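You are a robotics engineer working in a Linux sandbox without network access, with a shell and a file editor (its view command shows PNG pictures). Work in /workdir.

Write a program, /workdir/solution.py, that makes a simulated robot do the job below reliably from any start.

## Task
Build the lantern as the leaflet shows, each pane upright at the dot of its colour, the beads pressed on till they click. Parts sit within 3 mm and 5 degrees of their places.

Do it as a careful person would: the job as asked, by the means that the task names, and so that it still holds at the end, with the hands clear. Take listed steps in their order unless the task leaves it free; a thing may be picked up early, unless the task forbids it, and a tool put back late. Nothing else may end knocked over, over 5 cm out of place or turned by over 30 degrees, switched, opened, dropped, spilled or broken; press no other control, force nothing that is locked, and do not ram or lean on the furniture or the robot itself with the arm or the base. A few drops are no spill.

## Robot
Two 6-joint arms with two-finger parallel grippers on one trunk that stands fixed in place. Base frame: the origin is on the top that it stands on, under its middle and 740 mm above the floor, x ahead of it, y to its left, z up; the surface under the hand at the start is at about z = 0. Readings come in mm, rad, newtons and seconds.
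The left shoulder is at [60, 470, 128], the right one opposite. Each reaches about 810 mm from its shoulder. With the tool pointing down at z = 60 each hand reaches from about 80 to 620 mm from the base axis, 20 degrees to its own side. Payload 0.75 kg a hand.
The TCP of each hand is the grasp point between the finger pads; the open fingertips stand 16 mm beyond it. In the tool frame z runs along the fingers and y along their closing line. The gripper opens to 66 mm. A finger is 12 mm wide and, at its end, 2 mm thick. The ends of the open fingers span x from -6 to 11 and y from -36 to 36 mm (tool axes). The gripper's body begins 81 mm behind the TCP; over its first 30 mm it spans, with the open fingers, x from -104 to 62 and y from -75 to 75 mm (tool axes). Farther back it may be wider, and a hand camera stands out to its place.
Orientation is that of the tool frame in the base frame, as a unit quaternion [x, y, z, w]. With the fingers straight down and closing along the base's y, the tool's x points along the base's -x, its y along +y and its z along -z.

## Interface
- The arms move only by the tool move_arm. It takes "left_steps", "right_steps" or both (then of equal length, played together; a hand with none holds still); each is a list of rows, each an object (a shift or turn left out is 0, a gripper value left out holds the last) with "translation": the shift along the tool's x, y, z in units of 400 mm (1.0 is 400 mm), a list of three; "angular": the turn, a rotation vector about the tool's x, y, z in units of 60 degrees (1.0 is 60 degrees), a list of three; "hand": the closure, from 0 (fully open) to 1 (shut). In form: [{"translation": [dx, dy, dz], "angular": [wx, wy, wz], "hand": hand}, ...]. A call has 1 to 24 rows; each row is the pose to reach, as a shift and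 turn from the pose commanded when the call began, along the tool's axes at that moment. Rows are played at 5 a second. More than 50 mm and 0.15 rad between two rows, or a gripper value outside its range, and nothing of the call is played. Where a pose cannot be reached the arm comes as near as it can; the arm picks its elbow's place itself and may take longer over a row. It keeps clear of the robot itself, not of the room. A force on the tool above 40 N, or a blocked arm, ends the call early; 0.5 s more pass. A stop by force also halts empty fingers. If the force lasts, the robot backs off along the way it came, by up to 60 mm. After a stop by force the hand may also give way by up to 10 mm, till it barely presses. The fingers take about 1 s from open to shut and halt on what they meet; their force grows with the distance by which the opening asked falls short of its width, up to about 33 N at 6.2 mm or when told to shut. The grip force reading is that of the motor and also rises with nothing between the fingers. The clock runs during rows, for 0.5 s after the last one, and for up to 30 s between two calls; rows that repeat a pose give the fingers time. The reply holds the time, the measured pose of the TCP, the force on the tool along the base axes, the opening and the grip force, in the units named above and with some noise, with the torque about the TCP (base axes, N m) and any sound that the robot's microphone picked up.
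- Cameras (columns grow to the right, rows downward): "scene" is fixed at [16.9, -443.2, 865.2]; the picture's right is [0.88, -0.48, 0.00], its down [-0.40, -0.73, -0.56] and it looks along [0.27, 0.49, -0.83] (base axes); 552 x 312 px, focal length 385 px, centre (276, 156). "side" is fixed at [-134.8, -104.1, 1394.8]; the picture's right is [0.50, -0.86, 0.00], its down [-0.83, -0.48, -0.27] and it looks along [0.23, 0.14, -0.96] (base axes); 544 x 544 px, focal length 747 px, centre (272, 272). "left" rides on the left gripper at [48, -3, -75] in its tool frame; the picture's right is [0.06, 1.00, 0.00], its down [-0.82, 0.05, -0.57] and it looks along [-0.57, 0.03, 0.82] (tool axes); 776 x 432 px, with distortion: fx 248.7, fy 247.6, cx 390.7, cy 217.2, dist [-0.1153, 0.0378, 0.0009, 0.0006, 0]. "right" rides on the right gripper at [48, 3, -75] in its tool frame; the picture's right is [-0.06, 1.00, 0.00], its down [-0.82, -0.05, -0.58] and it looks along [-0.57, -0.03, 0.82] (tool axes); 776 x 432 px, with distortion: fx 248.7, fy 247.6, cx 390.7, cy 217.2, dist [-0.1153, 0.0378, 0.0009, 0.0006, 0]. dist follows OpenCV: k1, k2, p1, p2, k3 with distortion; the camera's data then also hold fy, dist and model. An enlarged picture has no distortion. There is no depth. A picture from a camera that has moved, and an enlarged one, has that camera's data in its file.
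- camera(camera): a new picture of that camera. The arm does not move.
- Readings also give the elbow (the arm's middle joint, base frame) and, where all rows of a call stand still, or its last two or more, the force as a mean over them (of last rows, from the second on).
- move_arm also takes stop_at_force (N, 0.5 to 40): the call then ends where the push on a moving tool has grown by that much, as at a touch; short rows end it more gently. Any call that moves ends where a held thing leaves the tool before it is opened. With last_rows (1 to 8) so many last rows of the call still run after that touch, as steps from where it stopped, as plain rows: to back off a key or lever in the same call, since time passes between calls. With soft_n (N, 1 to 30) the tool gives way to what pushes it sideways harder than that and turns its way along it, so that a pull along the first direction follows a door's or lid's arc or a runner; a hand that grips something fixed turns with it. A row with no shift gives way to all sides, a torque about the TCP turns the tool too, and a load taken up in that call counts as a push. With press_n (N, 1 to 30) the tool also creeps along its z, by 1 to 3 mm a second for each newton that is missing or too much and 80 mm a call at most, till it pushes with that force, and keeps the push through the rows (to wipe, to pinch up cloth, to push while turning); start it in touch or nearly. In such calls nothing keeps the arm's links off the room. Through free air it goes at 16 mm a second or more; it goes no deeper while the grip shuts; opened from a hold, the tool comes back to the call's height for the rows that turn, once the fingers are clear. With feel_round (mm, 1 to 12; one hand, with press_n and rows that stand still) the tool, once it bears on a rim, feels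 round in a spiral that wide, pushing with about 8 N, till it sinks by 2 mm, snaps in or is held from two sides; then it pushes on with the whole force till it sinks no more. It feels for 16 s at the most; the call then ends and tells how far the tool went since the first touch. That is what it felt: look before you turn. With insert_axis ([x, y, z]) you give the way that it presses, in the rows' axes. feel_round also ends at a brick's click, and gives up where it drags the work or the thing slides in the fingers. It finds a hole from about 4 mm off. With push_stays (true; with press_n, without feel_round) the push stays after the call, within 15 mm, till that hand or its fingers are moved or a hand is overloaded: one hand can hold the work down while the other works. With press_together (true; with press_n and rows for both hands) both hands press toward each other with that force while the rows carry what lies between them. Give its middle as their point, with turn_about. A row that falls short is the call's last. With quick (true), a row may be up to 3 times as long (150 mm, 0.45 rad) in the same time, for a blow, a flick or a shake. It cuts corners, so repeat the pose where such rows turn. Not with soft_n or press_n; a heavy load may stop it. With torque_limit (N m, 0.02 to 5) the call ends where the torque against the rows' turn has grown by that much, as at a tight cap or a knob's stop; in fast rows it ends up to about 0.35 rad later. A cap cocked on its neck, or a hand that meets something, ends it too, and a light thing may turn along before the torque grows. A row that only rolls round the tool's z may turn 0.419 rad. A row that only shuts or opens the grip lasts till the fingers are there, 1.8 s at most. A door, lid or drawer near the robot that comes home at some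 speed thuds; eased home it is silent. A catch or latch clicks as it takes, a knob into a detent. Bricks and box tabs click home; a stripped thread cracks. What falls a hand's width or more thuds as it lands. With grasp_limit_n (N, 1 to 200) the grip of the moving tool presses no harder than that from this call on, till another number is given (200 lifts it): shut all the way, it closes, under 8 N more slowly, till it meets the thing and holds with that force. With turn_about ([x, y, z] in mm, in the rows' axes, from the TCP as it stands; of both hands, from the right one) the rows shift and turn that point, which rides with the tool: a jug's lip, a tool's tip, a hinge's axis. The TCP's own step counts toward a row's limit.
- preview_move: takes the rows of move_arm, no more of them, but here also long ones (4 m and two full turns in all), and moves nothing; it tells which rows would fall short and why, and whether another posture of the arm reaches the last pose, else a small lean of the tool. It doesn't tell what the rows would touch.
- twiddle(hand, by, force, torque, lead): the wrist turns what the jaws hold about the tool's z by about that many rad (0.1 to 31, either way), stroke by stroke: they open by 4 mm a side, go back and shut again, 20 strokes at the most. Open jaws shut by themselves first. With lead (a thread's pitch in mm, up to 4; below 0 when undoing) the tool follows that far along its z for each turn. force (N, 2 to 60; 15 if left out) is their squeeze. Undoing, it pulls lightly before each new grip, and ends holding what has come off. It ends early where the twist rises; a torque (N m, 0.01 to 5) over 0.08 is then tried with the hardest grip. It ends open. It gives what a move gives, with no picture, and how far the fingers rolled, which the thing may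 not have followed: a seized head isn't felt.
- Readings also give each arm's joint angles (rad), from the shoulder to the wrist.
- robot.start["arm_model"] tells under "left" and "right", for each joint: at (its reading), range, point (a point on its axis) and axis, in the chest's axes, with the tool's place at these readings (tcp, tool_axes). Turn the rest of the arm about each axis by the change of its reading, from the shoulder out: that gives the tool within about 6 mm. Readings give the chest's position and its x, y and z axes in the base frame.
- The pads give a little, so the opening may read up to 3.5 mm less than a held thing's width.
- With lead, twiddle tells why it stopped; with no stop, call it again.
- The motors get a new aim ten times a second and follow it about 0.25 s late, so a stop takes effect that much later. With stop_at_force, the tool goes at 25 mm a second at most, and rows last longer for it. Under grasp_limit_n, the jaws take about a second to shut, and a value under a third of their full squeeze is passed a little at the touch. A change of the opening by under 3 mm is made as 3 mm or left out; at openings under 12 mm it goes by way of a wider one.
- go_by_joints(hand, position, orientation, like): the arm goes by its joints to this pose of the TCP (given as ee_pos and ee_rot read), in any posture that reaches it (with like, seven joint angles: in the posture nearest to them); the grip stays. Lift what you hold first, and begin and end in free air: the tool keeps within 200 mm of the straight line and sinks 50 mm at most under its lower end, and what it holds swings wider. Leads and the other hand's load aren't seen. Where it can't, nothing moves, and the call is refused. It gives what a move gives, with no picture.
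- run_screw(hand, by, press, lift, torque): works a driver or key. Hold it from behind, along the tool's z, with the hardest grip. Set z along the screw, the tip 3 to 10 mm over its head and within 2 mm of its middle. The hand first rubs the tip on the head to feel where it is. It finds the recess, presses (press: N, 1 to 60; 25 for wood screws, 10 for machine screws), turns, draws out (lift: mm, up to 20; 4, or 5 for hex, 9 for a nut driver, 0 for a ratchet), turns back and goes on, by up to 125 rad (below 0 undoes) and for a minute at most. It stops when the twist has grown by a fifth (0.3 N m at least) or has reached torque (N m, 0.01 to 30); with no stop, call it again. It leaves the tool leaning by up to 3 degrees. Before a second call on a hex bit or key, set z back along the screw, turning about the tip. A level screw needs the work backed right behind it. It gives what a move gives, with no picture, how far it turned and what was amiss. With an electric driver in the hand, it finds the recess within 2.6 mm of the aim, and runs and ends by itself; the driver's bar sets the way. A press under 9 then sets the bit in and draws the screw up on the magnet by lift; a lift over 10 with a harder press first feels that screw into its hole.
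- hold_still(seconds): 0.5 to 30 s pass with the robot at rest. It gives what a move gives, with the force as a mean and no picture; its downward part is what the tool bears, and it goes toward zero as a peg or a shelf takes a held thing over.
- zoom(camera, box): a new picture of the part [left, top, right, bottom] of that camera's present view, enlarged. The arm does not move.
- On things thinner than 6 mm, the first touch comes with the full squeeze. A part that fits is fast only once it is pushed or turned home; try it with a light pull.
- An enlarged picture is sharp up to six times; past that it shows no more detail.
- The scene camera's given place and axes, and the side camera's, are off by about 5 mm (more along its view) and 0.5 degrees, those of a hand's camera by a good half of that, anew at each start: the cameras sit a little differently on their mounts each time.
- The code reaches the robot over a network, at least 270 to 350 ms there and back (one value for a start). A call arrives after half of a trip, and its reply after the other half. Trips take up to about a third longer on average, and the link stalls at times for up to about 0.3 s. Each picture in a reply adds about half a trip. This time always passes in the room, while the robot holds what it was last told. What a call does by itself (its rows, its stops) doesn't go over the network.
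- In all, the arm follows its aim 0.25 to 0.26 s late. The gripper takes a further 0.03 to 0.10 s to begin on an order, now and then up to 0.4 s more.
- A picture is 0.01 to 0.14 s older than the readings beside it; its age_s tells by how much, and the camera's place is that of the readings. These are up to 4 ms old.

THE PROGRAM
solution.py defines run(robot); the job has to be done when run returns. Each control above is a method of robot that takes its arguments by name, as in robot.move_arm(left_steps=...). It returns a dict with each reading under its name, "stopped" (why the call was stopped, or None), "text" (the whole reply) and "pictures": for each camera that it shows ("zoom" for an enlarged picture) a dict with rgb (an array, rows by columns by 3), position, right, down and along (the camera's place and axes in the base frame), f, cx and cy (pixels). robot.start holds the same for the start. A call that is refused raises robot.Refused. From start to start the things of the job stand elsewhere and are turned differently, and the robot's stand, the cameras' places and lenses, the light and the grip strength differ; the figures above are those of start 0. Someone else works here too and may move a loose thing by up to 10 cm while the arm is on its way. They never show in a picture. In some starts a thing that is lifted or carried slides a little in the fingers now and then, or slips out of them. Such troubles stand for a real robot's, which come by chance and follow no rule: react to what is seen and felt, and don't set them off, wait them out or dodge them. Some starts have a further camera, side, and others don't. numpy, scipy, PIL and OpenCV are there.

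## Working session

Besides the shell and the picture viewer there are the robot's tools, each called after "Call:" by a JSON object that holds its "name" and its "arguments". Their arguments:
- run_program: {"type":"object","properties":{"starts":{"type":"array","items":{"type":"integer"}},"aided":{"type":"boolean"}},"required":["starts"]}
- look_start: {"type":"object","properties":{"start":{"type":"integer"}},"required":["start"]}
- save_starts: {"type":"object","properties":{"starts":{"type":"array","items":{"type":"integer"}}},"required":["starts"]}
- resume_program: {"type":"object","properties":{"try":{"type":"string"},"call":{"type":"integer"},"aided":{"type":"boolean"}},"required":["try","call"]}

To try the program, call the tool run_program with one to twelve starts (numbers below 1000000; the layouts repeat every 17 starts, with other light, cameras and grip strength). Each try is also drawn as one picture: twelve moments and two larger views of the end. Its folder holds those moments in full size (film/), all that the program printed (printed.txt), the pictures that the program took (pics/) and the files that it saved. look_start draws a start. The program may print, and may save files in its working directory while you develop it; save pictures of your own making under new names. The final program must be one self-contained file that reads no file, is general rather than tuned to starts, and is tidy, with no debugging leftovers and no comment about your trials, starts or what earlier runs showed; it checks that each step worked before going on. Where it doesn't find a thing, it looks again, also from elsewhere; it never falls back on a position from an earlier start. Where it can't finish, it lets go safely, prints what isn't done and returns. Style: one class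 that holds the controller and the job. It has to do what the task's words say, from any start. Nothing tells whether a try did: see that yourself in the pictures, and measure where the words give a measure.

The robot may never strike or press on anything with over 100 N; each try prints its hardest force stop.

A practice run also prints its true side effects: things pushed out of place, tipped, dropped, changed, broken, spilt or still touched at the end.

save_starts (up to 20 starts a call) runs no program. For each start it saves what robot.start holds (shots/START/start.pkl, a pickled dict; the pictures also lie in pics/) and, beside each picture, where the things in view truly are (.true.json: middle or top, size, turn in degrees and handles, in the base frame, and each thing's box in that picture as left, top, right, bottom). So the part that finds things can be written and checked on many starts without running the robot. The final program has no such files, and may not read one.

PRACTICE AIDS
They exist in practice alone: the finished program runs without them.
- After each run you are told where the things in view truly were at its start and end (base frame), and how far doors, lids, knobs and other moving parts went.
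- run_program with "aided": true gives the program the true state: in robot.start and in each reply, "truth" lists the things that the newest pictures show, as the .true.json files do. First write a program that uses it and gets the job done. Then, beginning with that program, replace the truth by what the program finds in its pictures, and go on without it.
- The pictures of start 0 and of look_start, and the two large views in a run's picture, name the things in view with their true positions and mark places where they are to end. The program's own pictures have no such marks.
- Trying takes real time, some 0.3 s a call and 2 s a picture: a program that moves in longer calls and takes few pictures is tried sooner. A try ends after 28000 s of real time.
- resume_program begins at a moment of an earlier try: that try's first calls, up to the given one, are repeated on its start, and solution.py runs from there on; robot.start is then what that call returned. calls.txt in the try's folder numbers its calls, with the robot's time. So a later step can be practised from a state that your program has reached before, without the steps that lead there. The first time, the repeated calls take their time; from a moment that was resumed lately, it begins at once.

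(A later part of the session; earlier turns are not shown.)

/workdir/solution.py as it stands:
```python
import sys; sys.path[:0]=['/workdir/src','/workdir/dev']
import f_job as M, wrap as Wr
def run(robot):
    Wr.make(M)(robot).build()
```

```bash
cd /workdir && ls && cat dev/assemble.py && wc -l src/* && diff -rq src /tmp/src_051
```

```text
dev
m1.png
m2.png
m3.png
mont.py
pics
runs
shots
solution.py
src
start0
truth_all.txt
import ast,re,sys,collections
parts=[]
for n in ('a_head','b_shapes','c_vision','d_calib','e_body','f_job'):
    s=open(f'/workdir/src/{n}.py').read()
    if '#<<<' in s: s=s.split('#<<<\n',1)[1]
    parts.append(s.strip('\n'))
s='\n\n\n'.join(parts)+'\n'
s=''.join(l for l in s.splitlines(True) if 'self.note(' not in l)
open(sys.argv[1] if len(sys.argv)>1 else '/workdir/solution.py','w').write(s)
t=ast.parse(s)
uses=collections.Counter([n.id for n in ast.walk(t) if isinstance(n,ast.Name) and isinstance(n.ctx,ast.Load)]+[n.attr for n in ast.walk(t) if isinstance(n,ast.Attribute) and isinstance(n.ctx,ast.Load)])
defs=[n.name for n in ast.walk(t) if isinstance(n,(ast.FunctionDef,ast.ClassDef))]+[n.id for n in ast.walk(t) if isinstance(n,ast.Name) and isinstance(n.ctx,ast.Store)]+[a.asname or a.name for n in ast.walk(t) if isinstance(n,(ast.Import,ast.ImportFrom)) for a in n.names]
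print('unused:',sorted({d for d in defs if not uses[d]}-{'_','run','__init__'}))
for f in ast.walk(t):
    if isinstance(f,ast.FunctionDef):
        loads={n.id for n in ast.walk(f) if isinstance(n,ast.Name) and isinstance(n.ctx,ast.Load)}
        un=({n.id for n in ast.walk(f) if isinstance(n,ast.Name) and isinstance(n.ctx,ast.Store)}|{a.arg for a in f.args.args})-loads-{'_','self'}
        if un: print(f.name,un)
L=s.splitlines(); print(len(L),'lines;',sum(len(l)>120 for l in L),'over 120;',sum(len(l)>140 for l in L),'over 140; max',max(map(len,L)))
      0 src/__pycache__
    127 src/a_head.py
    198 src/b_shapes.py
    314 src/c_vision.py
     41 src/d_calib.py
    169 src/e_body.py
   1151 src/f_job.py
   2000 totalwc: src/__pycache__: Is a directory
```

```bash
cd /workdir && cat dev/stub.py && cat dev/lg && ls runs | tail -15
```

```text
import sys; sys.path[:0]=['/workdir/src','/workdir/dev']
import f_job as M, wrap as Wr
def run(robot):
    Wr.make(M)(robot).build()
#!/bin/bash
# compact log: lg RUN [grep pattern]
grep -E "${2:-.}" /workdir/runs/$1/log.txt | sed -E 's/^\[([0-9]*) [0-9]*s\]/\1/; s/  */ /g; s/\[ /[/g; s/-0\.0\b/0/g; s/\b0\.0\b/0/g' | cut -c1-${3:-190}
050_start97
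050_start98
050_start99
051_start109
051_start110
051_start111
051_start112
051_start113
051_start114
051_start115
051_start116
051_start117
051_start118
051_start119
051_start120
```

```bash
cd /workdir && diff -rq src /tmp/src_051; python3 dev/assemble.py /tmp/sol.py && sed -n 1,520p /tmp/sol.py
```

```text
Files src/__pycache__/b_shapes.cpython-313.pyc and /tmp/src_051/__pycache__/b_shapes.cpython-313.pyc differ
Files src/__pycache__/c_vision.cpython-313.pyc and /tmp/src_051/__pycache__/c_vision.cpython-313.pyc differ
Files src/__pycache__/f_job.cpython-313.pyc and /tmp/src_051/__pycache__/f_job.cpython-313.pyc differ
unused: ['score']
likely_places {'score'}
grasp {'opening', 'ways', 'width', 'lean', 'places', 'squeeze'}
1990 lines; 0 over 120; 0 over 140; max 120
"""Builds the lantern of the leaflet with two arms.

Lengths are in mm and angles in rad. Poses are 4 x 4 matrices in a frame that lies on the table
and nearly matches the robot's base frame. A thing's own frame is at the middle of its foot.
"""
import collections
import contextlib
import functools
import itertools
import re
from types import SimpleNamespace

import cv2
import numpy as np
from scipy.ndimage import gaussian_filter1d
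from scipy.optimize import least_squares
from scipy.sparse.csgraph import dijkstra
from scipy.spatial import cKDTree
from scipy.spatial.transform import Rotation

HANDS = ("left", "right")
OTHER = {"left": "right", "right": "left"}
X, Y, Z = 0, 1, 2
DEG = np.pi / 180
QUARTER = np.pi / 2
CORNERS = ((1, 1), (-1, 1), (-1, -1), (1, -1))


# ---------------------------------------------------------------- poses

def shift(x=0.0, y=0.0, z=0.0):
    """The pose (or poses, for arrays) of a plain shift."""
    by = np.stack(np.broadcast_arrays(x, y, z), axis=-1)
    pose = np.tile(np.eye(4), by.shape[:-1] + (1, 1))
    pose[..., :3, 3] = by
    return pose


def turn(axis, angle):
    """The pose (or poses, for an array) of a turn about X, Y or Z."""
    pose = np.tile(np.eye(4), np.shape(angle) + (1, 1))
    i, j = (axis + 1) % 3, (axis + 2) % 3
    pose[..., i, i] = pose[..., j, j] = np.cos(angle)
    pose[..., j, i] = np.sin(angle)
    pose[..., i, j] = -np.sin(angle)
    return pose


def frame(axes, origin):
    """The pose with these three axes, made square, at this origin."""
    pose = shift(*origin)
    pose[:3, :3] = Rotation.from_matrix(np.transpose(axes)).as_matrix()
    return pose


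def twist(six):
    """The pose of a shift and a rotation vector."""
    pose = shift(*six[:3])
    pose[:3, :3] = Rotation.from_rotvec(six[3:]).as_matrix()
    return pose


def untwist(pose):
    return np.r_[pose[:3, 3], Rotation.from_matrix(pose[:3, :3]).as_rotvec()]


def inv(pose):
    return np.linalg.inv(pose)


def apply(pose, points):
    """Points carried by a pose, or by each of several poses."""
    moved = np.atleast_2d(points) @ np.swapaxes(pose[..., :3, :3], -1, -2) + pose[..., None, :3, 3]
    return moved[..., 0, :] if np.ndim(points) == 1 else moved


def unit(vectors):
    return vectors / (np.linalg.norm(vectors, axis=-1, keepdims=True) + 1e-12)


# ---------------------------------------------------------------- arms
# An arm's six angles: bearing, rise of the upper arm, bend of the elbow, roll of the forearm,
# pitch of the wrist and roll of the tool. The elbow is kept up and the wrist pitched down.

def arm_frames(arm, angles):
    """The frames of the upper arm, the forearm and the tool."""
    a = np.moveaxis(np.asarray(angles, float), -1, 0)
    upper = arm.root @ turn(Z, a[0]) @ turn(Y, -a[1])
    fore = upper @ shift(arm.links[0]) @ turn(Y, -a[2])
    wrist = fore @ shift(arm.links[1]) @ turn(X, a[3]) @ turn(Y, a[4]) @ turn(X, a[5])
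    return upper, fore, wrist @ shift(arm.links[2]) @ turn(Y, QUARTER)


def tool_pose(arm, angles):
    return arm_frames(arm, angles)[2]


def arm_angles(arm, poses):
    """The angles that give these tool poses; NaN where they are too far away."""
    first, second, third = arm.links
    wrist = inv(arm.root) @ poses @ turn(Y, -QUARTER) @ shift(-third)
    x, y, z = np.moveaxis(wrist[..., :3, 3], -1, 0)
    with np.errstate(invalid="ignore"):
        bend = -np.arccos((x * x + y * y + z * z - first ** 2 - second ** 2) / (2 * first * second))
    bearing = np.arctan2(y, x)
    rise = np.arctan2(z, np.hypot(x, y)) - np.arctan2(second * np.sin(bend), first + second * np.cos(bend))
    rest = turn(Y, rise + bend) @ turn(Z, -bearing) @ wrist
    return np.stack([bearing, rise, bend, np.arctan2(rest[..., 1, 0], -rest[..., 2, 0]),
                     np.arccos(np.clip(rest[..., 0, 0], -1, 1)),
                     np.arctan2(rest[..., 0, 1], rest[..., 0, 2])], axis=-1)


def nominal_arm(start, hand):
    """Shoulder, link lengths and ranges from the robot's own model."""
    model = start["arm_model"][hand]
    chest = frame(start["chest axes"], start["chest position"])
    joints = [0, 1, 3, 4, 5, 6]
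    shoulder, elbow, wrist, tcp = apply(chest, np.array([model["point"][i] for i in (1, 3, 5)] + [model["tcp"]]))
    arm = SimpleNamespace(root=shift(*shoulder),
                          links=np.linalg.norm([elbow - shoulder, wrist - elbow, tcp - wrist], axis=1))
    angles = arm_angles(arm, chest @ frame(model["tool_axes"], model["tcp"]))
    back = inv(tool_pose(arm, angles))
    axes = np.array([untwist(tool_pose(arm, angles + 0.1 * step) @ back)[3:] for step in np.eye(6)])
    signs = np.sign(np.sum(axes * (np.array(model["axis"])[joints] @ chest[:3, :3].T), axis=1))
    spans = np.array(model["range"])[joints] - np.array(model["at"])[joints, None]
    arm.low, arm.high = np.sort(angles[:, None] + signs[:, None] * spans, axis=1).T
    return arm


# ---------------------------------------------------------------- shapes

PITCH = 42.0        # from the base's middle to a row of rods
DECK = 20.0         # top of the base plate
POST_TOP = 110.0
ROOF_TOP = 116.0
ROD_TIP = 124.0
DOT_OUT = 52.5      # from the base's middle to a dot
SLOTS = (-75.0, -25.0, 25.0, 75.0)
PANE_COLOURS = ("green", "blue", "red", "yellow")

# Hue and its play in degrees, then the ranges of saturation and of brightness (the table's is 1).
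COLOURS = {
    "white": (45, 32, 0.045, 0.24, 0.95, 99.0),
    "paper": (45, 45, 0.025, 0.15, 0.85, 99.0),
    "cream": (44, 12, 0.10, 0.29, 0.45, 99.0),
    "ivory": (45, 25, 0.05, 0.29, 0.45, 99.0),
    "wood": (33, 6, 0.30, 0.68, 0.36, 99.0),
    "brown": (22, 9, 0.22, 0.66, 0.12, 1.00),
    "orange": (19, 9, 0.56, 9.0, 0.45, 99.0),
    "amber": (19, 10, 0.50, 9.0, 0.15, 99.0),
    "teal": (172, 16, 0.35, 9.0, 0.20, 99.0),
    "green": (118, 38, 0.20, 9.0, 0.20, 99.0),
    "blue": (222, 28, 0.22, 9.0, 0.20, 99.0),
    "red": (3, 17, 0.40, 9.0, 0.35, 99.0),
    "yellow": (42, 9, 0.56, 9.0, 0.40, 99.0),
    "robot": (0, 360, 1e-6, 0.32, 0.001, 0.32),
    "table": (0, 360, 1e-6, 0.14, 0.30, 2.20),
}


def circle(radius, z, at=(0, 0), count=32):
    angles = np.arange(count) * 2 * np.pi / count
    return np.c_[at[0] + radius * np.cos(angles), at[1] + radius * np.sin(angles), np.full(count, z)]


def oblong(half_x, half_y, z, at=(0, 0), corner=0.0):
    if not corner:
        return np.array([(at[0] + i * half_x, at[1] + j * half_y, z) for i, j in CORNERS], float)
    arcs = circle(corner, z, at, 12)[np.arange(4)[:, None] * 3 + np.arange(4) - 12]
    return np.vstack(arcs + oblong(half_x - corner, half_y - corner, 0)[:, None])


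def box(half_x, half_y, bottom, top, at=(0, 0)):
    return np.array([(at[0] - half_x, at[1] - half_y, bottom), (at[0] + half_x, at[1] + half_y, top)], float)


def edges(start, end, face, other_face, outward, sharp):
    """Rows of: both ends, the normals of both faces, the way out of the colour, and whether the
    edge shows even where it is no outline."""
    parts = np.broadcast_arrays(start, end, face, other_face, outward)
    return np.c_[np.concatenate(parts, axis=-1).reshape(-1, 15), np.full(parts[0].size // 3, sharp)]


def loft(rings, sharp_rings=(), sharp_sides=False, place=np.eye(4)):
    """The edges of a convex body through rings that are stacked along z."""
    rings = apply(place, np.array(rings))
    ahead = np.roll(rings, -1, axis=1)
    sides = unit(np.cross(ahead[1:] - rings[:-1], rings[1:] - ahead[:-1]))
    cap = np.broadcast_to(place[:3, 2], sides[:1].shape)
    faces = np.concatenate([-cap, sides, cap])
    behind = np.roll(sides, 1, axis=1)
    return np.vstack([edges(rings[:-1], rings[1:], sides, behind, sides + behind, sharp_sides)]
                     + [edges(rings[i], ahead[i], faces[i], faces[i + 1], faces[i] + faces[i + 1], i in sharp_rings)
                        for i in range(len(rings))])


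def mark(ring, face=(0, 0, 1), filled=False):
    """A closed line on a face; filled, it is the outline of a patch of colour."""
    ahead = np.roll(ring, -1, axis=0)
    return edges(ring, ahead, face, face, unit(np.cross(ahead - ring, face)) * filled, True)


def slab(half_x, half_y, height, bevel):
    """A plate with rounded edges."""
    angles = np.linspace(0, QUARTER, 4)
    rims = [(bevel * (1 - np.cos(a)), bevel * (1 - np.sin(a))) for a in angles[::-1]]
    rims += [(bevel * (1 - np.cos(a)), height - bevel * (1 - np.sin(a))) for a in angles]
    return loft([oblong(half_x - inset, half_y - inset, z, corner=bevel - inset + 0.1) for inset, z in rims])


def skin(boxes, spacing):
    """Points over the surfaces of boxes."""
    points = []
    for low, high in boxes:
        counts = np.ceil((high - low) / spacing).astype(int) + 1
        grid = np.array(list(itertools.product(*map(np.linspace, low, high, counts))))
        points.append(grid[np.any((grid == low) | (grid == high), axis=1)])
    return np.vstack(points)


def shape(lines, boxes, signs=(), symmetry=4, spacing=8.0):
    """lines: pairs of a colour and its edges. signs: what shows the thing from afar, as a weight,
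    a colour and the points where that colour is (or, with a weight below 0, is not)."""
    return SimpleNamespace(edges=np.vstack([part for _, part in lines]),
                           colours=np.concatenate([[colour] * len(part) for colour, part in lines]),
                           boxes=np.array(boxes), cloud=skin(boxes, spacing), signs=signs, symmetry=symmetry)


@functools.cache
def base_shape():
    lines, boxes = [("white", slab(62, 62, DECK, 3.0))], [box(62, 62, 0, DECK), box(22, 22, DECK, DECK + 2.5)]
    for at in np.array(CORNERS) * PITCH:
        rod = loft([oblong(half, half, z, at) for half, z in ((4, DECK), (4, 112), (2.7, 116))], (0,), True)
        tip = loft([circle(r, z, at, 16) for r, z in ((2.7, 116), (3, 121), (3, 123), (2, ROD_TIP))])
        lines += [("wood", rod), ("wood", tip)]
        boxes.append(box(4, 4, DECK, ROD_TIP, at))
    dots = circle(DOT_OUT, DECK, count=4)
    lines += [("dot", mark(circle(6, DECK, at, 24), filled=True)) for at in dots]
    signs = [(1.0, "white", oblong(56, 56, DECK, corner=12)), (-1.0, "white", oblong(80, 80, 10, corner=20)),
             (1.0, "dot", dots), (-1.0, "dot", circle(32, DECK, count=8)),
             (1.0, "wood", np.vstack([oblong(PITCH, PITCH, z) for z in (45, 100)]))]
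    return shape(lines, boxes, signs)


@functools.cache
def post_shape():
    lines = [loft([oblong(12, 12, 0), oblong(12, 12, 90)], (0, 1), True)]
    sides, groove = turn(Z, np.arange(4) * QUARTER), np.array([(12, 2, 0), (12, 2, 90), (12, -2, 90), (12, -2, 0)])
    for z, face in ((0, -1), (90, 1)):
        lines.append(mark(oblong(4.3, 4.3, z), (0, 0, face)))
        lines += [mark(apply(side, oblong(2.5, 2, z, (9.5, 0))), (0, 0, face))[:3] for side in sides]
    lines += [mark(apply(side, groove), side[:3, 0])[::2] for side in sides]
    signs = [(1.0, "brown", np.vstack([circle(5, z, count=4) for z in (10, 45, 80)])),
             (-0.7, "brown", np.vstack([circle(32, z, count=8) for z in (10, 80)])),
             (0.3, "table", circle(36, 0, count=8))]
    return shape([("brown", np.vstack(lines))], [box(12, 12, 0, 90)], signs)


@functools.cache
def fallen_post_shape():
    """What shows a post that lies on its side, along x."""
    signs = [(1.0, "brown", np.array([(x, y, 16) for x in (-36, -12, 12, 36) for y in (-4, 4)])),
             (-0.7, "brown", oblong(62, 30, 12, corner=25)), (0.3, "table", oblong(66, 36, 0, corner=25))]
    return SimpleNamespace(signs=signs, symmetry=2, boxes=np.array([box(45, 12, 0, 24)]))


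@functools.cache
def roof_shape():
    holes = [mark(oblong(4.4, 4.4, 6, at)[::-1], filled=True) for at in np.array(CORNERS) * PITCH]
    lines = [("teal", np.vstack([loft([oblong(59, 59, 0), oblong(59, 59, 6)], (0, 1), True)] + holes)),
             ("white", loft([oblong(17, 17, 30), oblong(1, 1, 42)], (0,), True))]
    signs = [(1.0, "teal", oblong(52, 52, 6, corner=10)), (-1.0, "teal", oblong(74, 74, 6, corner=20))]
    return shape(lines, [box(59, 59, 0, 6), box(17, 17, 6, 33), box(8, 8, 33, 42)], signs)


@functools.cache
def light_shape():
    lines = [("ivory", loft([circle(19, 0), circle(19, 15), circle(18, 16)])),
             ("wood", loft([circle(r, z, count=16) for r, z in ((3, 16), (4.8, 23), (0.6, 36))]))]
    signs = [(1.0, "cream", circle(12, 13, count=8)), (-1.0, "cream", circle(34, 8, count=12)),
             (0.3, "wood", circle(1, 25, count=1)), (0.5, "table", circle(36, 0, count=8))]
    return shape(lines, [box(19, 19, 0, 16), box(4.8, 4.8, 16, 36)], signs, symmetry=24)


@functools.cache
def bead_shape():
    lines = [("amber", loft([circle(r, z) for r, z in ((7, 0.3), (8.7, 3.3), (8.7, 14), (7.1, 17.6))], (3,)))]
    signs = [(1.0, "orange", circle(3, 9, count=4)), (-1.0, "orange", circle(20, 9, count=12)),
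             (0.4, "table", circle(22, 0, count=8))]
    return shape(lines, [box(9, 9, 0, 18)], signs, symmetry=24, spacing=6.0)


@functools.cache
def pane_shape(colour):
    faces = [oblong(34.5, 44.5, z, corner=3.0) for z in (-1.5, 1.5)]
    lines = [(colour, loft(faces, (0, 1), place=shift(z=44.5) @ turn(X, QUARTER)))]
    return shape(lines, [box(34.5, 1.5, 0, 89)], symmetry=2, spacing=6.0)


@functools.cache
def block_shape():
    between = np.array([(x, y, 18) for x in (-86, -50, 0, 50, 86) for y in (-30, 0, 30)])
    tops = np.array([(x, y, 80) for x in SLOTS for y in (-24, 24)])
    signs = [(1.0, "wood", between), (-1.0, "wood", oblong(110, 58, 10, corner=20)), (1.0, "dot", tops)]
    return shape([("wood", slab(92, 40, 22, 2.0))], [box(92, 40, 0, 22)], signs, symmetry=2)


@functools.cache
def leaflet_shape():
    """A sheet that leans back on its stand, with its frame at the middle of its lower edge."""
    lean = np.array([0, 140, 262]) / 297
    sheet = lambda across, up: np.array([(x, 0, 0) + s * lean for x in across for s in up])
    rim = sheet((210, -210), (0, 297))[[0, 1, 3, 2]]
    signs = [(1.0, "paper", sheet((-195, -100, 0, 100, 195), (12, 150, 285))),
             (-1.0, "paper", np.vstack([sheet((-235, 235), (12, 150, 285)), sheet((-150, 0, 150), (-25, 322))])),
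             (0.3, "table", sheet((-180, -90, 0, 90, 180), (0,)) - (0, 30, 0))]
    steps = [box(210, 97 - 14 * i, 0, 53 * (i + 1), (0, 97 + 14 * i)) for i in range(5)]
    form = shape([("paper", mark(rim, np.cross((1, 0, 0), lean), filled=True))], steps, signs, symmetry=1, spacing=500)
    form.cloud = np.vstack([sheet(np.linspace(-210, 210, 22), np.linspace(0, 297, 16)), skin(steps[-1:], 40)])
    return form


SHAPES = {"base": base_shape, "post": post_shape, "roof": roof_shape, "light": light_shape, "bead": bead_shape,
          "block": block_shape, "leaflet": leaflet_shape}


# ---------------------------------------------------------------- pictures

def camera_pose(picture):
    return frame([picture["right"], picture["down"], picture["along"]], picture["position"])


def make_view(picture, balance=1, camera=None):
    """A picture with its camera's pose and the colour that the table has in it."""
    return SimpleNamespace(rgb=picture["rgb"], balance=np.float32(balance), focal=picture["f"],
                           centre=np.array([picture["cx"], picture["cy"]]), pose=camera_pose(picture),
                           camera=camera, maps={}, tools={}, robot=[])


def table_grey(picture):
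    """The colour of the bare table, which is most of what lies between the arms."""
    view = make_view(picture)
    pixels = project(view, np.array(list(itertools.product(range(0, 450, 10), range(-450, 450, 10), [0]))))
    colours = sample(view.rgb, pixels[None, inside(view, pixels)])[0]
    top, low = colours.max(axis=1), colours.min(axis=1)
    return np.median(colours[(top > 60) & (top - low < 0.25 * top)], axis=0)


def colour_map(view, colour, level=0):
    """How much each pixel looks like this colour, from 0 to 255, in a picture halved level times."""
    if (colour, level) in view.maps:
        return view.maps[colour, level]
    if level:
        likeness = cv2.pyrDown(colour_map(view, colour, level - 1))
    elif colour == "dot":
        likeness = np.max([colour_map(view, name) for name in PANE_COLOURS], axis=0)
    else:
        middle, play = COLOURS[colour][:2]
        pale, vivid, dark, bright = np.log(np.float32(COLOURS[colour][2:]))
        smooth = cv2.GaussianBlur(view.rgb / view.balance, (0, 0), 0.8)
        hue, *others = cv2.split(cv2.cvtColor(smooth, cv2.COLOR_RGB2HSV))
        saturation, value = np.log(others[0] + 0.003), np.log(others[1] + 0.003)
        margins = [(play - np.abs(np.abs(np.abs(hue - middle) - 180) - 180)) / 6,
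                   np.minimum(saturation - pale, vivid - saturation) / 0.35,
                   np.minimum(value - dark, bright - value) / 0.45]
        likeness = (255 * np.clip(0.5 + np.minimum.reduce(margins), 0, 1)).astype(np.uint8)
    view.maps[colour, level] = likeness
    return likeness


def project(view, points):
    local = apply(inv(view.pose), points)
    return view.centre + view.focal * local[..., :2] / np.maximum(local[..., 2:], 1.0)


def inside(view, pixels, rim=4):
    return np.all((pixels > rim) & (pixels < np.array(view.rgb.shape[1::-1]) - rim), axis=-1)


def sample(image, pixels):
    """An image's values at a two-dimensional array of pixel places."""
    places = (pixels - 0.5).astype(np.float32)
    return np.float32(cv2.remap(image, places, None, cv2.INTER_LINEAR, borderMode=cv2.BORDER_REPLICATE))


def hidden(points, eye, pose, boxes, own=False):
    """Which points these boxes hide from the eye. A box doesn't hide its own skin."""
    back = inv(pose)
    start = apply(back, points)[:, None]
    way = apply(back, eye) - start + 1e-9
    cuts = (boxes[:, 0] + 0.3 - start) / way, (boxes[:, 1] - 0.3 - start) / way
    hit = np.maximum(np.minimum(*cuts).max(axis=2), 0) < np.minimum(np.maximum(*cuts).min(axis=2), 1)
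    if own:
        hit &= ~np.all((start > boxes[:, 0] - 0.3) & (start < boxes[:, 1] + 0.3), axis=2)
    return hit.any(axis=1)


def pose_of(thing, tools=None):
    """Where a thing is. It stands on the table, rides on another thing or is in a hand."""
    if thing.parent is None:
        return thing.local
    return (tools[thing.parent] if thing.parent in HANDS else pose_of(thing.parent, tools)) @ thing.local


def thinned(items, most):
    return items[np.linspace(0, len(items) - 1, min(len(items), most)).astype(int)]


def outline(view, thing, scene, most=300):
    """Points along those edges of a thing that the view should show."""
    pose, eye, rows = pose_of(thing, view.tools), view.pose[:3, 3], thing.shape.edges
    sight = apply(inv(pose), eye) - rows[:, :3]
    front, other = np.sum(sight * rows[:, 6:9], axis=1) > 0, np.sum(sight * rows[:, 9:12], axis=1) > 0
    index = np.flatnonzero(np.where(rows[:, 15] > 0, front | other, front ^ other))
    ends = project(view, apply(pose, rows[index, :6].reshape(-1, 2, 3)))
    lengths = np.minimum(np.linalg.norm(ends[:, 1] - ends[:, 0], axis=1), 1200) / 3 + 1e-9
    places = np.interp(np.arange(0.5, lengths.sum()), np.r_[0, np.cumsum(lengths)], np.arange(len(index) + 1))
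    index, part = index[places.astype(int)], places[:, None] % 1
    points = apply(pose, rows[index, :3] * (1 - part) + rows[index, 3:6] * part)
    keep = thinned(np.flatnonzero(inside(view, project(view, points))), 3 * most // 2)
    keep = keep[~hidden(points[keep], eye, pose, thing.shape.boxes, own=True)]
    for solid in view.robot + [(pose_of(t, view.tools), t.shape.boxes) for t in scene if t is not thing]:
        keep = keep[~hidden(points[keep], eye, *solid)]
    keep = thinned(keep, 3 * most // 4)
    index, points = index[keep], points[keep]
    pixels = project(view, points)
    along = unit(project(view, points + 0.1 * unit(rows[index, 3:6] - rows[index, :3]) @ pose[:3, :3].T) - pixels)
    normals = along[:, ::-1] * (-1, 1)
    outward = np.sum(normals * (project(view, points + 0.1 * rows[index, 12:15] @ pose[:3, :3].T) - pixels), axis=1)
    painted = np.all(rows[index, 6:9] == rows[index, 9:12], axis=1)
    return SimpleNamespace(view=view, thing=thing, points=points, pixels=pixels,
                           normals=normals * np.where(outward < 0, -1, 1)[:, None], colours=thing.shape.colours[index],
                           outer=((front ^ other)[index] | painted) & np.any(rows[index, 12:15] != 0, axis=1))


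def colour_step(line, moves, level, reach):
    """How much of their colour lies inside and outside the points of an outline, for each of
    several ways to move them. The picture is halved level times."""
    pixels = (line.pixels + moves - 0.5) / 2 ** level + 0.5
    sides = np.zeros((2,) + moves.shape[:2])
    for colour in np.unique(line.colours):
        image, rows = colour_map(line.view, colour, level), line.colours == colour
        sides[:, :, rows] = [sample(image, pixels[:, rows] + side * reach * line.normals[rows]) for side in (-1, 1)]
    return sides / 255


def edge_candidates(line, reach, count=3):
    """The offsets in pixels of the clearest edges across each point, and how well each would do."""
    steps = np.arange(-reach - 3, reach + 3.1, 0.5)
    across = line.pixels[:, None] + steps[:, None] * line.normals[:, None]
    along = line.normals[:, None, ::-1] * (-1, 1)
    profile = np.mean([sample(line.view.rgb, across + side * along) for side in (-1.5, 0, 1.5)], axis=0)
    profile /= line.view.balance
    slope = np.linalg.norm(gaussian_filter1d(profile, 1.4, axis=1, order=1), axis=2)
    slope /= profile.mean(axis=2) + 0.3
    middle = slope[:, 1:-1]
    peaks = middle * ((middle > slope[:, :-2]) & (middle >= slope[:, 2:]) & (np.abs(steps[1:-1]) <= reach))
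    best = np.argsort(-peaks, axis=1)[:, :count]
    before, peak, after = (np.take_along_axis(slope, best + i, axis=1) for i in range(3))
    offsets = steps[best + 1] + 0.25 * np.clip((before - after) / np.minimum(before - 2 * peak + after, -1e-9), -1, 1)
    within = colour_step(line, offsets.T[..., None] * line.normals, 0, 2.5)[0].T
    return offsets, np.clip(np.take_along_axis(peaks, best, axis=1) / 0.025 - 0.2, 0, 1) * (0.25 + 0.75 * within)


# ---------------------------------------------------------------- fitting

WRIST = 200.0       # from the TCP back to the point that the hand turns about


def loose(subject, play, moved=np.eye(4)):
    """An unknown: a thing, a view or a hand whose pose may be off by a play, and which may have been
    moved already. A play is six standard deviations, of shifts and turns in the carrier's axes."""
    return SimpleNamespace(subject=subject, play=play, moved=untwist(moved) / np.maximum(play, 1e-9))


def is_view(subject):
    return hasattr(subject, "rgb")


def rides_on(thing, carrier):
    return thing is carrier or (thing.parent not in (None,) + HANDS and rides_on(thing.parent, carrier))


def pivot(subject, view):
    """The frame in which a play is meant."""
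    if is_view(subject):
        return subject.pose
    if subject in HANDS:
        return view.tools[subject] @ shift(z=-WRIST)
    carrier = pose_of(subject, view.tools) @ inv(subject.local)
    return carrier if subject.parent in HANDS else carrier @ shift(*subject.local[:3, 3])


def nudge(unknown, step, views):
    """Moves an unknown by a step in units of its play."""
    subject = unknown.subject
    unknown.moved = unknown.moved + step
    for view in views if subject in HANDS else views[:1]:
        about = pivot(subject, view)
        move = about @ twist(step * unknown.play) @ inv(about)
        if is_view(subject):
            subject.pose = move @ subject.pose
        elif subject in HANDS:
            view.tools[subject] = move @ view.tools[subject]
            view.pose = move @ view.pose if view.camera == subject else view.pose
        else:
            pose = pose_of(subject, view.tools)
            subject.local = subject.local @ inv(pose) @ move @ pose


def sense(subject, line):
    """Whether an outline moves with something (1), against it (-1) or not at all."""
    if subject in HANDS:
        return (line.thing.parent == subject) - (line.view.camera == subject)
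    return -1 if subject is line.view else int(rides_on(line.thing, subject))


def pixel_slopes(line, unknowns):
    """How the pixels of an outline move with each unknown, per unit of its play."""
    slopes = np.zeros((len(line.points), 2, len(unknowns), 6))
```

```bash
sed -n 520,850p /tmp/sol.py
```

```text
    slopes = np.zeros((len(line.points), 2, len(unknowns), 6))
    for i, unknown in enumerate(unknowns):
        if sense(unknown.subject, line):
            about = pivot(unknown.subject, line.view)
            axes = about[:3, :3].T[:, None] * sense(unknown.subject, line)
            turned = np.cross(axes, line.points - about[:3, 3])
            moves = np.concatenate([np.broadcast_to(axes, turned.shape), turned]) * unknown.play[:, None, None]
            slopes[:, :, i] = np.moveaxis(project(line.view, line.points + 1e-3 * moves) - line.pixels, 0, -1) * 1e3
    return slopes.reshape(len(line.points), 2, 6 * len(unknowns))


def outlines(views, carriers, scene, most):
    """The outlines of some things and of what rides on them."""
    things = [t for t in scene if any(rides_on(t, carrier) for carrier in carriers)]
    lines = [outline(view, thing, scene, most) for view in views for thing in things]
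    return [line for line in lines if line.outer.sum() > 3]


def seek(views, unknown, scene, width=1.0, things=None):
    """Moves one unknown, within its play times width, to where its outlines, or those of these
    things, best part the colours. Returns how well they then do, from 0 to 1."""
    lines = [line for line in outlines(views, things or [unknown.subject], scene, 120) if sense(unknown.subject, line)]
    if not lines:
        return 0.0
    slopes = [pixel_slopes(line, [unknown]) * width for line in lines]
    across = np.vstack([np.einsum("np,npk->nk", line.normals, s) for line, s in zip(lines, slopes)])
    spread, ways = np.linalg.eigh(across.T @ across / len(across))
    spread = np.sqrt(np.maximum(spread, 1e-9))
    rng = np.random.default_rng(0)
    tries = np.vstack([np.zeros(6), rng.normal(0, 1.3, (900, 6))])
    top = int(np.clip(np.log2(spread[-1] / 3), 1, 4))
    for level in [top] + list(range(top, 0, -1)) + [1]:
        gain = sum(np.subtract(*colour_step(line, np.moveaxis(s @ tries.T, -1, 0), level, 1.2)) @ line.outer
                   for line, s in zip(lines, slopes)) / sum(line.outer.sum() for line in lines)
        order = np.argsort(0.003 * np.sum(tries ** 2, axis=1) - gain)
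        best = tries[order[:12]]
        jitter = rng.normal(size=(300, 6)) * np.minimum(0.5, 0.6 * 2 ** level / spread) * rng.uniform(0.2, 1, (300, 1))
        tries = np.vstack([best, best[np.arange(300) % 12] + jitter @ ways.T])
    nudge(unknown, best[0] * width, views)
    return float(gain[order[0]])


def refine(views, unknowns, scene, things=None, firm=1.0, reaches=(6, 3, 2)):
    """Fits the unknowns to the edges in the views, holding them by firm times their play to where
    they began. Returns, for each thing, the share of its outline that was found and the number of
    points looked at."""
    shares = collections.defaultdict(lambda: (0.0, 0))
    for reach in reaches:
        lines = outlines(views, things or [unknown.subject for unknown in unknowns], scene, 300)
        if not lines:
            return shares
        slopes = np.vstack([np.einsum("np,npk->nk", line.normals, pixel_slopes(line, unknowns)) for line in lines])
        offsets, merits = map(np.vstack, zip(*(edge_candidates(line, reach) for line in lines)))
        moved = np.concatenate([unknown.moved for unknown in unknowns])
        step, rows = np.zeros_like(moved), np.arange(len(slopes))
        for scale in np.geomspace(reach, max(0.6, reach / 4), 6):
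            weights = merits * np.exp(-0.5 * ((offsets - (slopes @ step)[:, None]) / scale) ** 2)
            choice = weights.argmax(axis=1)
            weighted = slopes.T * weights[rows, choice] * (firm / max(1.0, scale)) ** 2
            step = np.linalg.solve(weighted @ slopes + np.eye(len(step)), weighted @ offsets[rows, choice] - moved)
        for unknown, six in zip(unknowns, step.reshape(-1, 6)):
            nudge(unknown, six, views)
    found = (merits * (np.abs(offsets - (slopes @ step)[:, None]) < 1.2)).max(axis=1) > 0.35
    owners = np.concatenate([np.where(line.outer, id(line.thing), 0) for line in lines])
    shares.update({owner: (found[owners == owner].mean(), np.sum(owners == owner)) for owner in set(owners)})
    return shares


def fit(views, unknown, scene, widths, things=None):
    """Seeks one unknown at these widths in turn and then refines it. Returns how well it parts the
    colours, and what refine returns."""
    gains = [seek(views, unknown, scene, width, things) for width in widths]
    return gains[-1], refine(views, [loose(unknown.subject, unknown.play * widths[-1])], scene, things)


# ---------------------------------------------------------------- finding things on the table

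CELL = 4.0
GRID_FROM, GRID_SIZE = np.array([-260.0, -760.0]), (270, 380)


def evidence(views, colour, z, known):
    """A map of the plane at height z: how much the views agree on this colour there."""
    if (colour, z) not in known:
        total = weight = 0
        rows, columns = np.ogrid[:GRID_SIZE[1], :GRID_SIZE[0]]
        flags = cv2.INTER_LINEAR | cv2.WARP_INVERSE_MAP
        for view in views:
            rays = inv(view.pose)[:3] @ [[CELL, 0, GRID_FROM[0]], [0, CELL, GRID_FROM[1]], [0, 0, z], [0, 0, 1]]
            lens = np.array([[view.focal, 0, view.centre[0] - 0.5], [0, view.focal, view.centre[1] - 0.5], [0, 0, 1]])
            ahead = rays[2, 0] * columns + rays[2, 1] * rows + rays[2, 2] > 50
            found, free = (cv2.warpPerspective(image, lens @ rays, GRID_SIZE, flags=flags) / 255
                           for image in (colour_map(view, colour), 255 - colour_map(view, "robot")))
            total, weight = total + found * ahead, weight + np.maximum(found, free) * ahead
        known[colour, z] = (total / (weight + 0.2 + 0.08 * len(views))).astype(np.float32)
    return known[colour, z]


def likely_places(views, form, known, scene):
    """Poses for a shape on the table, the likeliest first, that leave room for what is in the
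    scene by the time that each is asked for."""
    turns = turn(Z, np.arange(0, 360 / form.symmetry, 15 if form.symmetry > 1 else 10) * DEG)
    scores = np.zeros((len(turns),) + GRID_SIZE[::-1], np.float32)
    for score, turned in zip(scores, turns):
        for weight, colour, points in form.signs:
            for x, y, z in apply(turned, points):
                found, moved = evidence(views, colour, round(z), known), np.c_[np.eye(2), (-x / CELL, -y / CELL)]
                score += weight / len(points) * cv2.warpAffine(found, moved, GRID_SIZE)
    best, radius = scores.max(axis=0), np.abs(form.boxes[0, :, :2]).min()
    while True:
        for thing in scene:
            if thing.parent is None:
                foot = cv2.convexHull(np.int32((apply(thing.local, thing.shape.cloud)[:, :2] - GRID_FROM) / CELL + 0.5))
                cv2.fillConvexPoly(best, foot, -9)
                cv2.polylines(best, [foot], True, -9, int(1.2 * radius / CELL) + 1)
        row, column = np.unravel_index(best.argmax(), best.shape)
        cv2.circle(best, (int(column), int(row)), int(max(20, 0.8 * np.abs(form.boxes[0, :, :2]).max()) / CELL), -9, -1)
        yield shift(*GRID_FROM + CELL * np.array([column, row])) @ turns[scores[:, row, column].argmax()]


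# ---------------------------------------------------------------- calibration
# An arm's errors: six angle offsets, a twist of its foot and a twist of its camera's mount.

ERROR_PLAY = np.array([0.02, 0.015, 0.015, 0.05, 0.05, 0.05] + [5.0] * 3 + [0.012] * 3 + [4.0] * 3 + [0.006] * 3)


def corrected_arm(nominal, errors):
    return SimpleNamespace(root=nominal.root @ twist(errors[6:12]), links=nominal.links,
                           offsets=errors[:6], usual=errors[:6],
                           low=nominal.low + errors[:6], high=nominal.high + errors[:6],
                           camera=nominal.camera @ twist(errors[12:]))


def solve_errors(nominal, sightings, base_pose):
    """The errors of both arms and the base's pose that best explain how the base was seen. A
    sighting is a hand, its angles as read and the base's pose in its camera. Also returns by how
    many mm each sighting is missed."""
    marks = np.vstack([oblong(60, 60, DECK), oblong(PITCH, PITCH, ROD_TIP)])
    hands = np.array([hand for hand, _, _ in sightings])
    angles = np.array([read for _, read, _ in sightings])
    seen = apply(np.array([pose for _, _, pose in sightings]), marks)

    def unpack(x):
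        errors = {hand: six * ERROR_PLAY for hand, six in zip(HANDS, x[3:].reshape(2, -1))}
        return errors, base_pose @ shift(*x[:2] * 50) @ turn(Z, x[2] * 0.3)

    def misses(x):
        errors, base = unpack(x)
        expected = np.zeros_like(seen)
        for hand in HANDS:
            arm, rows = corrected_arm(nominal[hand], errors[hand]), hands == hand
            expected[rows] = apply(inv(tool_pose(arm, angles[rows] + arm.offsets) @ arm.camera) @ base, marks)
        return (expected - seen) * (1, 1, 0.4)

    x = np.zeros(3 + 2 * len(ERROR_PLAY))
    for loss, scale in (("linear", 1.0), ("cauchy", 3.0)):
        x = least_squares(lambda v: np.r_[misses(v).ravel() / 0.25, v], x, loss=loss, f_scale=scale, max_nfev=25).x
    return *unpack(x), np.sqrt(np.mean(np.sum(misses(x) ** 2, axis=2), axis=1))


# ---------------------------------------------------------------- the robot's own body

OPEN = 66.0
FINGER_CUTS = (16, 7, 0, -7, -14, -21, -28, -36, -46, -79)    # along the tool's z, between a finger's pieces
GRIPPER = np.array([box(22, 75, -100, -79), box(28, 28, -135, -100), box(38, 42, -215, -135),
                    box(38, 24, -145, -88, (-66, 0)), box(21, 9, -92, -66, (43, 0))])
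UPPER_ARM = np.array([[(70, -45, -20), (330, 45, 75)]], float)
FOREARM = np.array([[(-25, -40, -28), (325, 40, 28)]], float)
MAST = np.array([box(50, 50, 0, 50), box(32, 32, 50, 105), box(130, 130, 640, 760, (-130, 0))]
                + [box(28, 18, z, z + 60, (22 - 0.32 * z, 0)) for z in range(100, 640, 60)])
FOOT = np.array([box(95, 95, 0, 20), box(66, 66, 20, 85), box(60, 55, 0, 70, (-140, 0))])
FRICTION = np.array([4.5, 10, 6.5, 2.5, 2.5, 4]) / 1000  # what the joints trail behind their aim
STIFFNESS = np.array([290, 290, 290, 95, 95, 95.0])     # N m for a rad
LEVERS = np.array([550, 550, 420, 200, 220, 110.0])     # mm that the hand may move for a rad of each joint


def finger_boxes(gap):
    """The fingers, which grow wider and thicker from their tips back."""
    boxes = []
    for front, back in itertools.pairwise(FINGER_CUTS):
        behind = 16 - (front + back) / 2
        wide, thick = np.clip(4.7 + 0.31 * behind, 6.5, 25), min(2 + 0.35 * behind, 22)
        boxes += [box(wide, thick / 2, back, front, (0, side * (gap + thick) / 2)) for side in (-1, 1)]
    return np.array(boxes)


def gripper_boxes(gap):
    return np.vstack([finger_boxes(gap), GRIPPER])


@functools.cache
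def link_points(gap):
    """Points over the upper arm, the forearm and the gripper, each in its own frame."""
    return skin(UPPER_ARM, 35), skin(FOREARM, 30), np.vstack([skin(finger_boxes(gap), 12), skin(GRIPPER, 16)])


def arm_solids(arm, angles, gap):
    """The links of an arm as pairs of a pose and boxes."""
    return list(zip(arm_frames(arm, angles), (UPPER_ARM, FOREARM, gripper_boxes(gap))))


def box_distance(points, boxes):
    """How far the nearest of some points is from some boxes, for each row of points."""
    points = points[..., None, :]
    beyond = np.maximum(np.maximum(boxes[:, 0] - points, points - boxes[:, 1]), 0)
    return np.linalg.norm(beyond, axis=-1).min(axis=(-1, -2))


def comfort(arm, angles):
    """How far, in rad, postures are from the joints' ends, a stretched elbow, a straight wrist and
    a wrist above the shoulder. It is below 0 for those that are out of reach or bring the gripper
    near its own arm or foot."""
    _, rise, bend, roll, pitch, _ = np.moveaxis(angles, -1, 0)
    spare = np.min([np.minimum(angles - arm.low, arm.high - angles).min(axis=-1),
                    -0.25 - bend, pitch - 0.2, 2.0 - np.abs(roll), 1.5 - rise - bend / 2], axis=0)
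    spare = np.nan_to_num(spare, nan=-1.0)
    fine = spare > 0
    upper, fore, tool = arm_frames(arm, angles[fine])
    corners = skin(np.vstack([GRIPPER[[0, 3]], [box(6, 36, 15, 16)]]), 999)
    apart = np.minimum(box_distance(apply(inv(upper) @ tool, corners), UPPER_ARM) - 20,
                       box_distance(apply(inv(fore) @ tool, corners), FOREARM))
    from_foot = box_distance(apply(inv(tool), np.array([(*arm.root[:2, 3], 20)])), gripper_boxes(OPEN))
    spare[fine] = np.minimum(spare[fine], np.minimum(apart - 15, from_foot - 130) / 100)
    return spare


def span(angles, others):
    """About how far the hand moves between postures."""
    return np.linalg.norm((angles - others) * LEVERS, axis=-1)


def between(start, end, step, lever=200):
    """The poses of a straight move, without the first one, in steps of under so many mm. A turn
    counts by what it moves the end of a lever."""
    move = untwist(inv(start) @ end)
    count = int(max(np.linalg.norm(move[:3]), lever * np.linalg.norm(move[3:])) / step) + 1
    return start @ np.array([twist(move * part) for part in np.linspace(0, 1, count + 1)[1:]])


def sag(angles):
    """What the joints hang below their aim."""
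    return (np.array([0, 11, 11, 0, 0, 0]) + np.array([0, 15, -3, 0, 0, 0]) * np.cos(angles[1])) / 1000


def push_lead(arm, angles, point):
    """How far the joints must be aimed ahead to push straight down with 1 N at a point of the tool."""
    heights = apply(tool_pose(arm, angles + 1e-3 * np.eye(7, 6)), point)[:, 2]
    return (heights[6] - heights[:6]) / STIFFNESS


# ---------------------------------------------------------------- grips

def grasp(places, ways, lean, width, opening, squeeze=200):
    """A way to hold a part: where along it the pads go and how far down the fingertips may reach, the
    number of ways round, the most that the tool leans, the width held, the opening to take it and the
    hardest squeeze in N."""
    return SimpleNamespace(**locals())


GRIPS = {
    "light": grasp([(0, 6)], ways=24, lean=70, width=38, opening=54, squeeze=20),
    "flame": grasp([(0, 18)], ways=24, lean=80, width=9, opening=26, squeeze=20),
    "post": grasp([(0, 60), (-4, 60), (4, 60)], ways=4, lean=70, width=24, opening=48),
    "pane": grasp([(0, 67), (-16, 67), (16, 67), (-21, 42), (21, 42), (-21, 24), (21, 24)],
                  ways=2, lean=80, width=3, opening=24),
    "roof": grasp([(0, 11)], ways=4, lean=60, width=34, opening=60),
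    "bead": grasp([(0, 4)], ways=24, lean=60, width=18, opening=36),
}
PAD = 8.0       # the middle of the pads, beyond the TCP
BACK = 55.0     # how far behind a grip the hand starts


@functools.cache
def grip_poses(hold):
    """Tool poses in a thing's frame that close level across it, and a cost for each."""
    grip = GRIPS[hold]
    leans = np.arange(-grip.lean, grip.lean + 1, 10) * DEG
    x, z, tilt = np.array([(x, z, lean) for x, z in grip.places for lean in leans]).T
    poses = shift(x, 0, z + 8 * np.cos(tilt) + 6.5 * np.abs(np.sin(tilt))) @ turn(Y, np.pi - tilt) @ shift(z=-PAD)
    return poses, (tilt / (40 * DEG)) ** 2 + np.abs(x) / 30


def ways_round(kind):
    return turn(Z, np.arange(GRIPS[kind].ways) * 2 * np.pi / GRIPS[kind].ways)


def pane_takings():
    """The grips on a pane, both ways round."""
    return (ways_round("pane")[:, None] @ grip_poses("pane")[0]).reshape(-1, 4, 4)


def passing_costs(grips):
    """What it costs to pass a pane from each of these grips to each taking. It is infinite where
    the grippers would come too close, or would have to face each other. A single grip is one that
    is made already, and needs less to spare."""
    body, moves = link_points(GRIPS["pane"].opening)[2], inv(grips)[:, None] @ pane_takings()
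    tree, costs, margin = cKDTree(body), np.full(moves.shape[:2], np.inf), 1.0 if len(grips) > 1 else 0.85
    for pair in zip(*np.nonzero(margin * np.abs(moves[..., 2, 2]) < 0.55)):
        apart = tree.query(apply(moves[pair], body), distance_upper_bound=40)[0]
        if apart.min() > 12 * margin and apart[body[:, 2] < -40].min() > 35 * margin:
            costs[pair] = 6 + 20 / apart.min()
    return costs


@functools.cache
def usual_passing_costs():
    return passing_costs(grip_poses("pane")[0])


@functools.cache
def passing_spots():
    """Poses in the air where a pane may change hands."""
    x, y, z, yaw, roll = map(np.ravel, np.meshgrid((180, 260, 340), (-120, 0, 120), (175, 230, 290),
                                                   np.arange(0, 360, 20) * DEG, np.arange(-60, 61, 20) * DEG))
    return shift(x, y, z) @ turn(Z, yaw) @ turn(Y, roll)


def grip_angles(arm, poses, grip):
    """An arm's angles at a grip on a thing in these poses, and where it starts from behind that."""
    return arm_angles(arm, np.stack([poses @ grip, poses @ grip @ shift(z=-BACK)]))


def passing_ease(arm, grip):
    """How easily an arm holds a pane by this grip at each of the passing spots."""
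    angles = grip_angles(arm, passing_spots(), grip)
    return np.min(np.minimum(comfort(arm, angles), 0.6) - np.abs(np.nan_to_num(angles[..., 3])) / 10, axis=0)


# ---------------------------------------------------------------- the job

ROOM = 25.0         # kept round the arm and its load on the way
```

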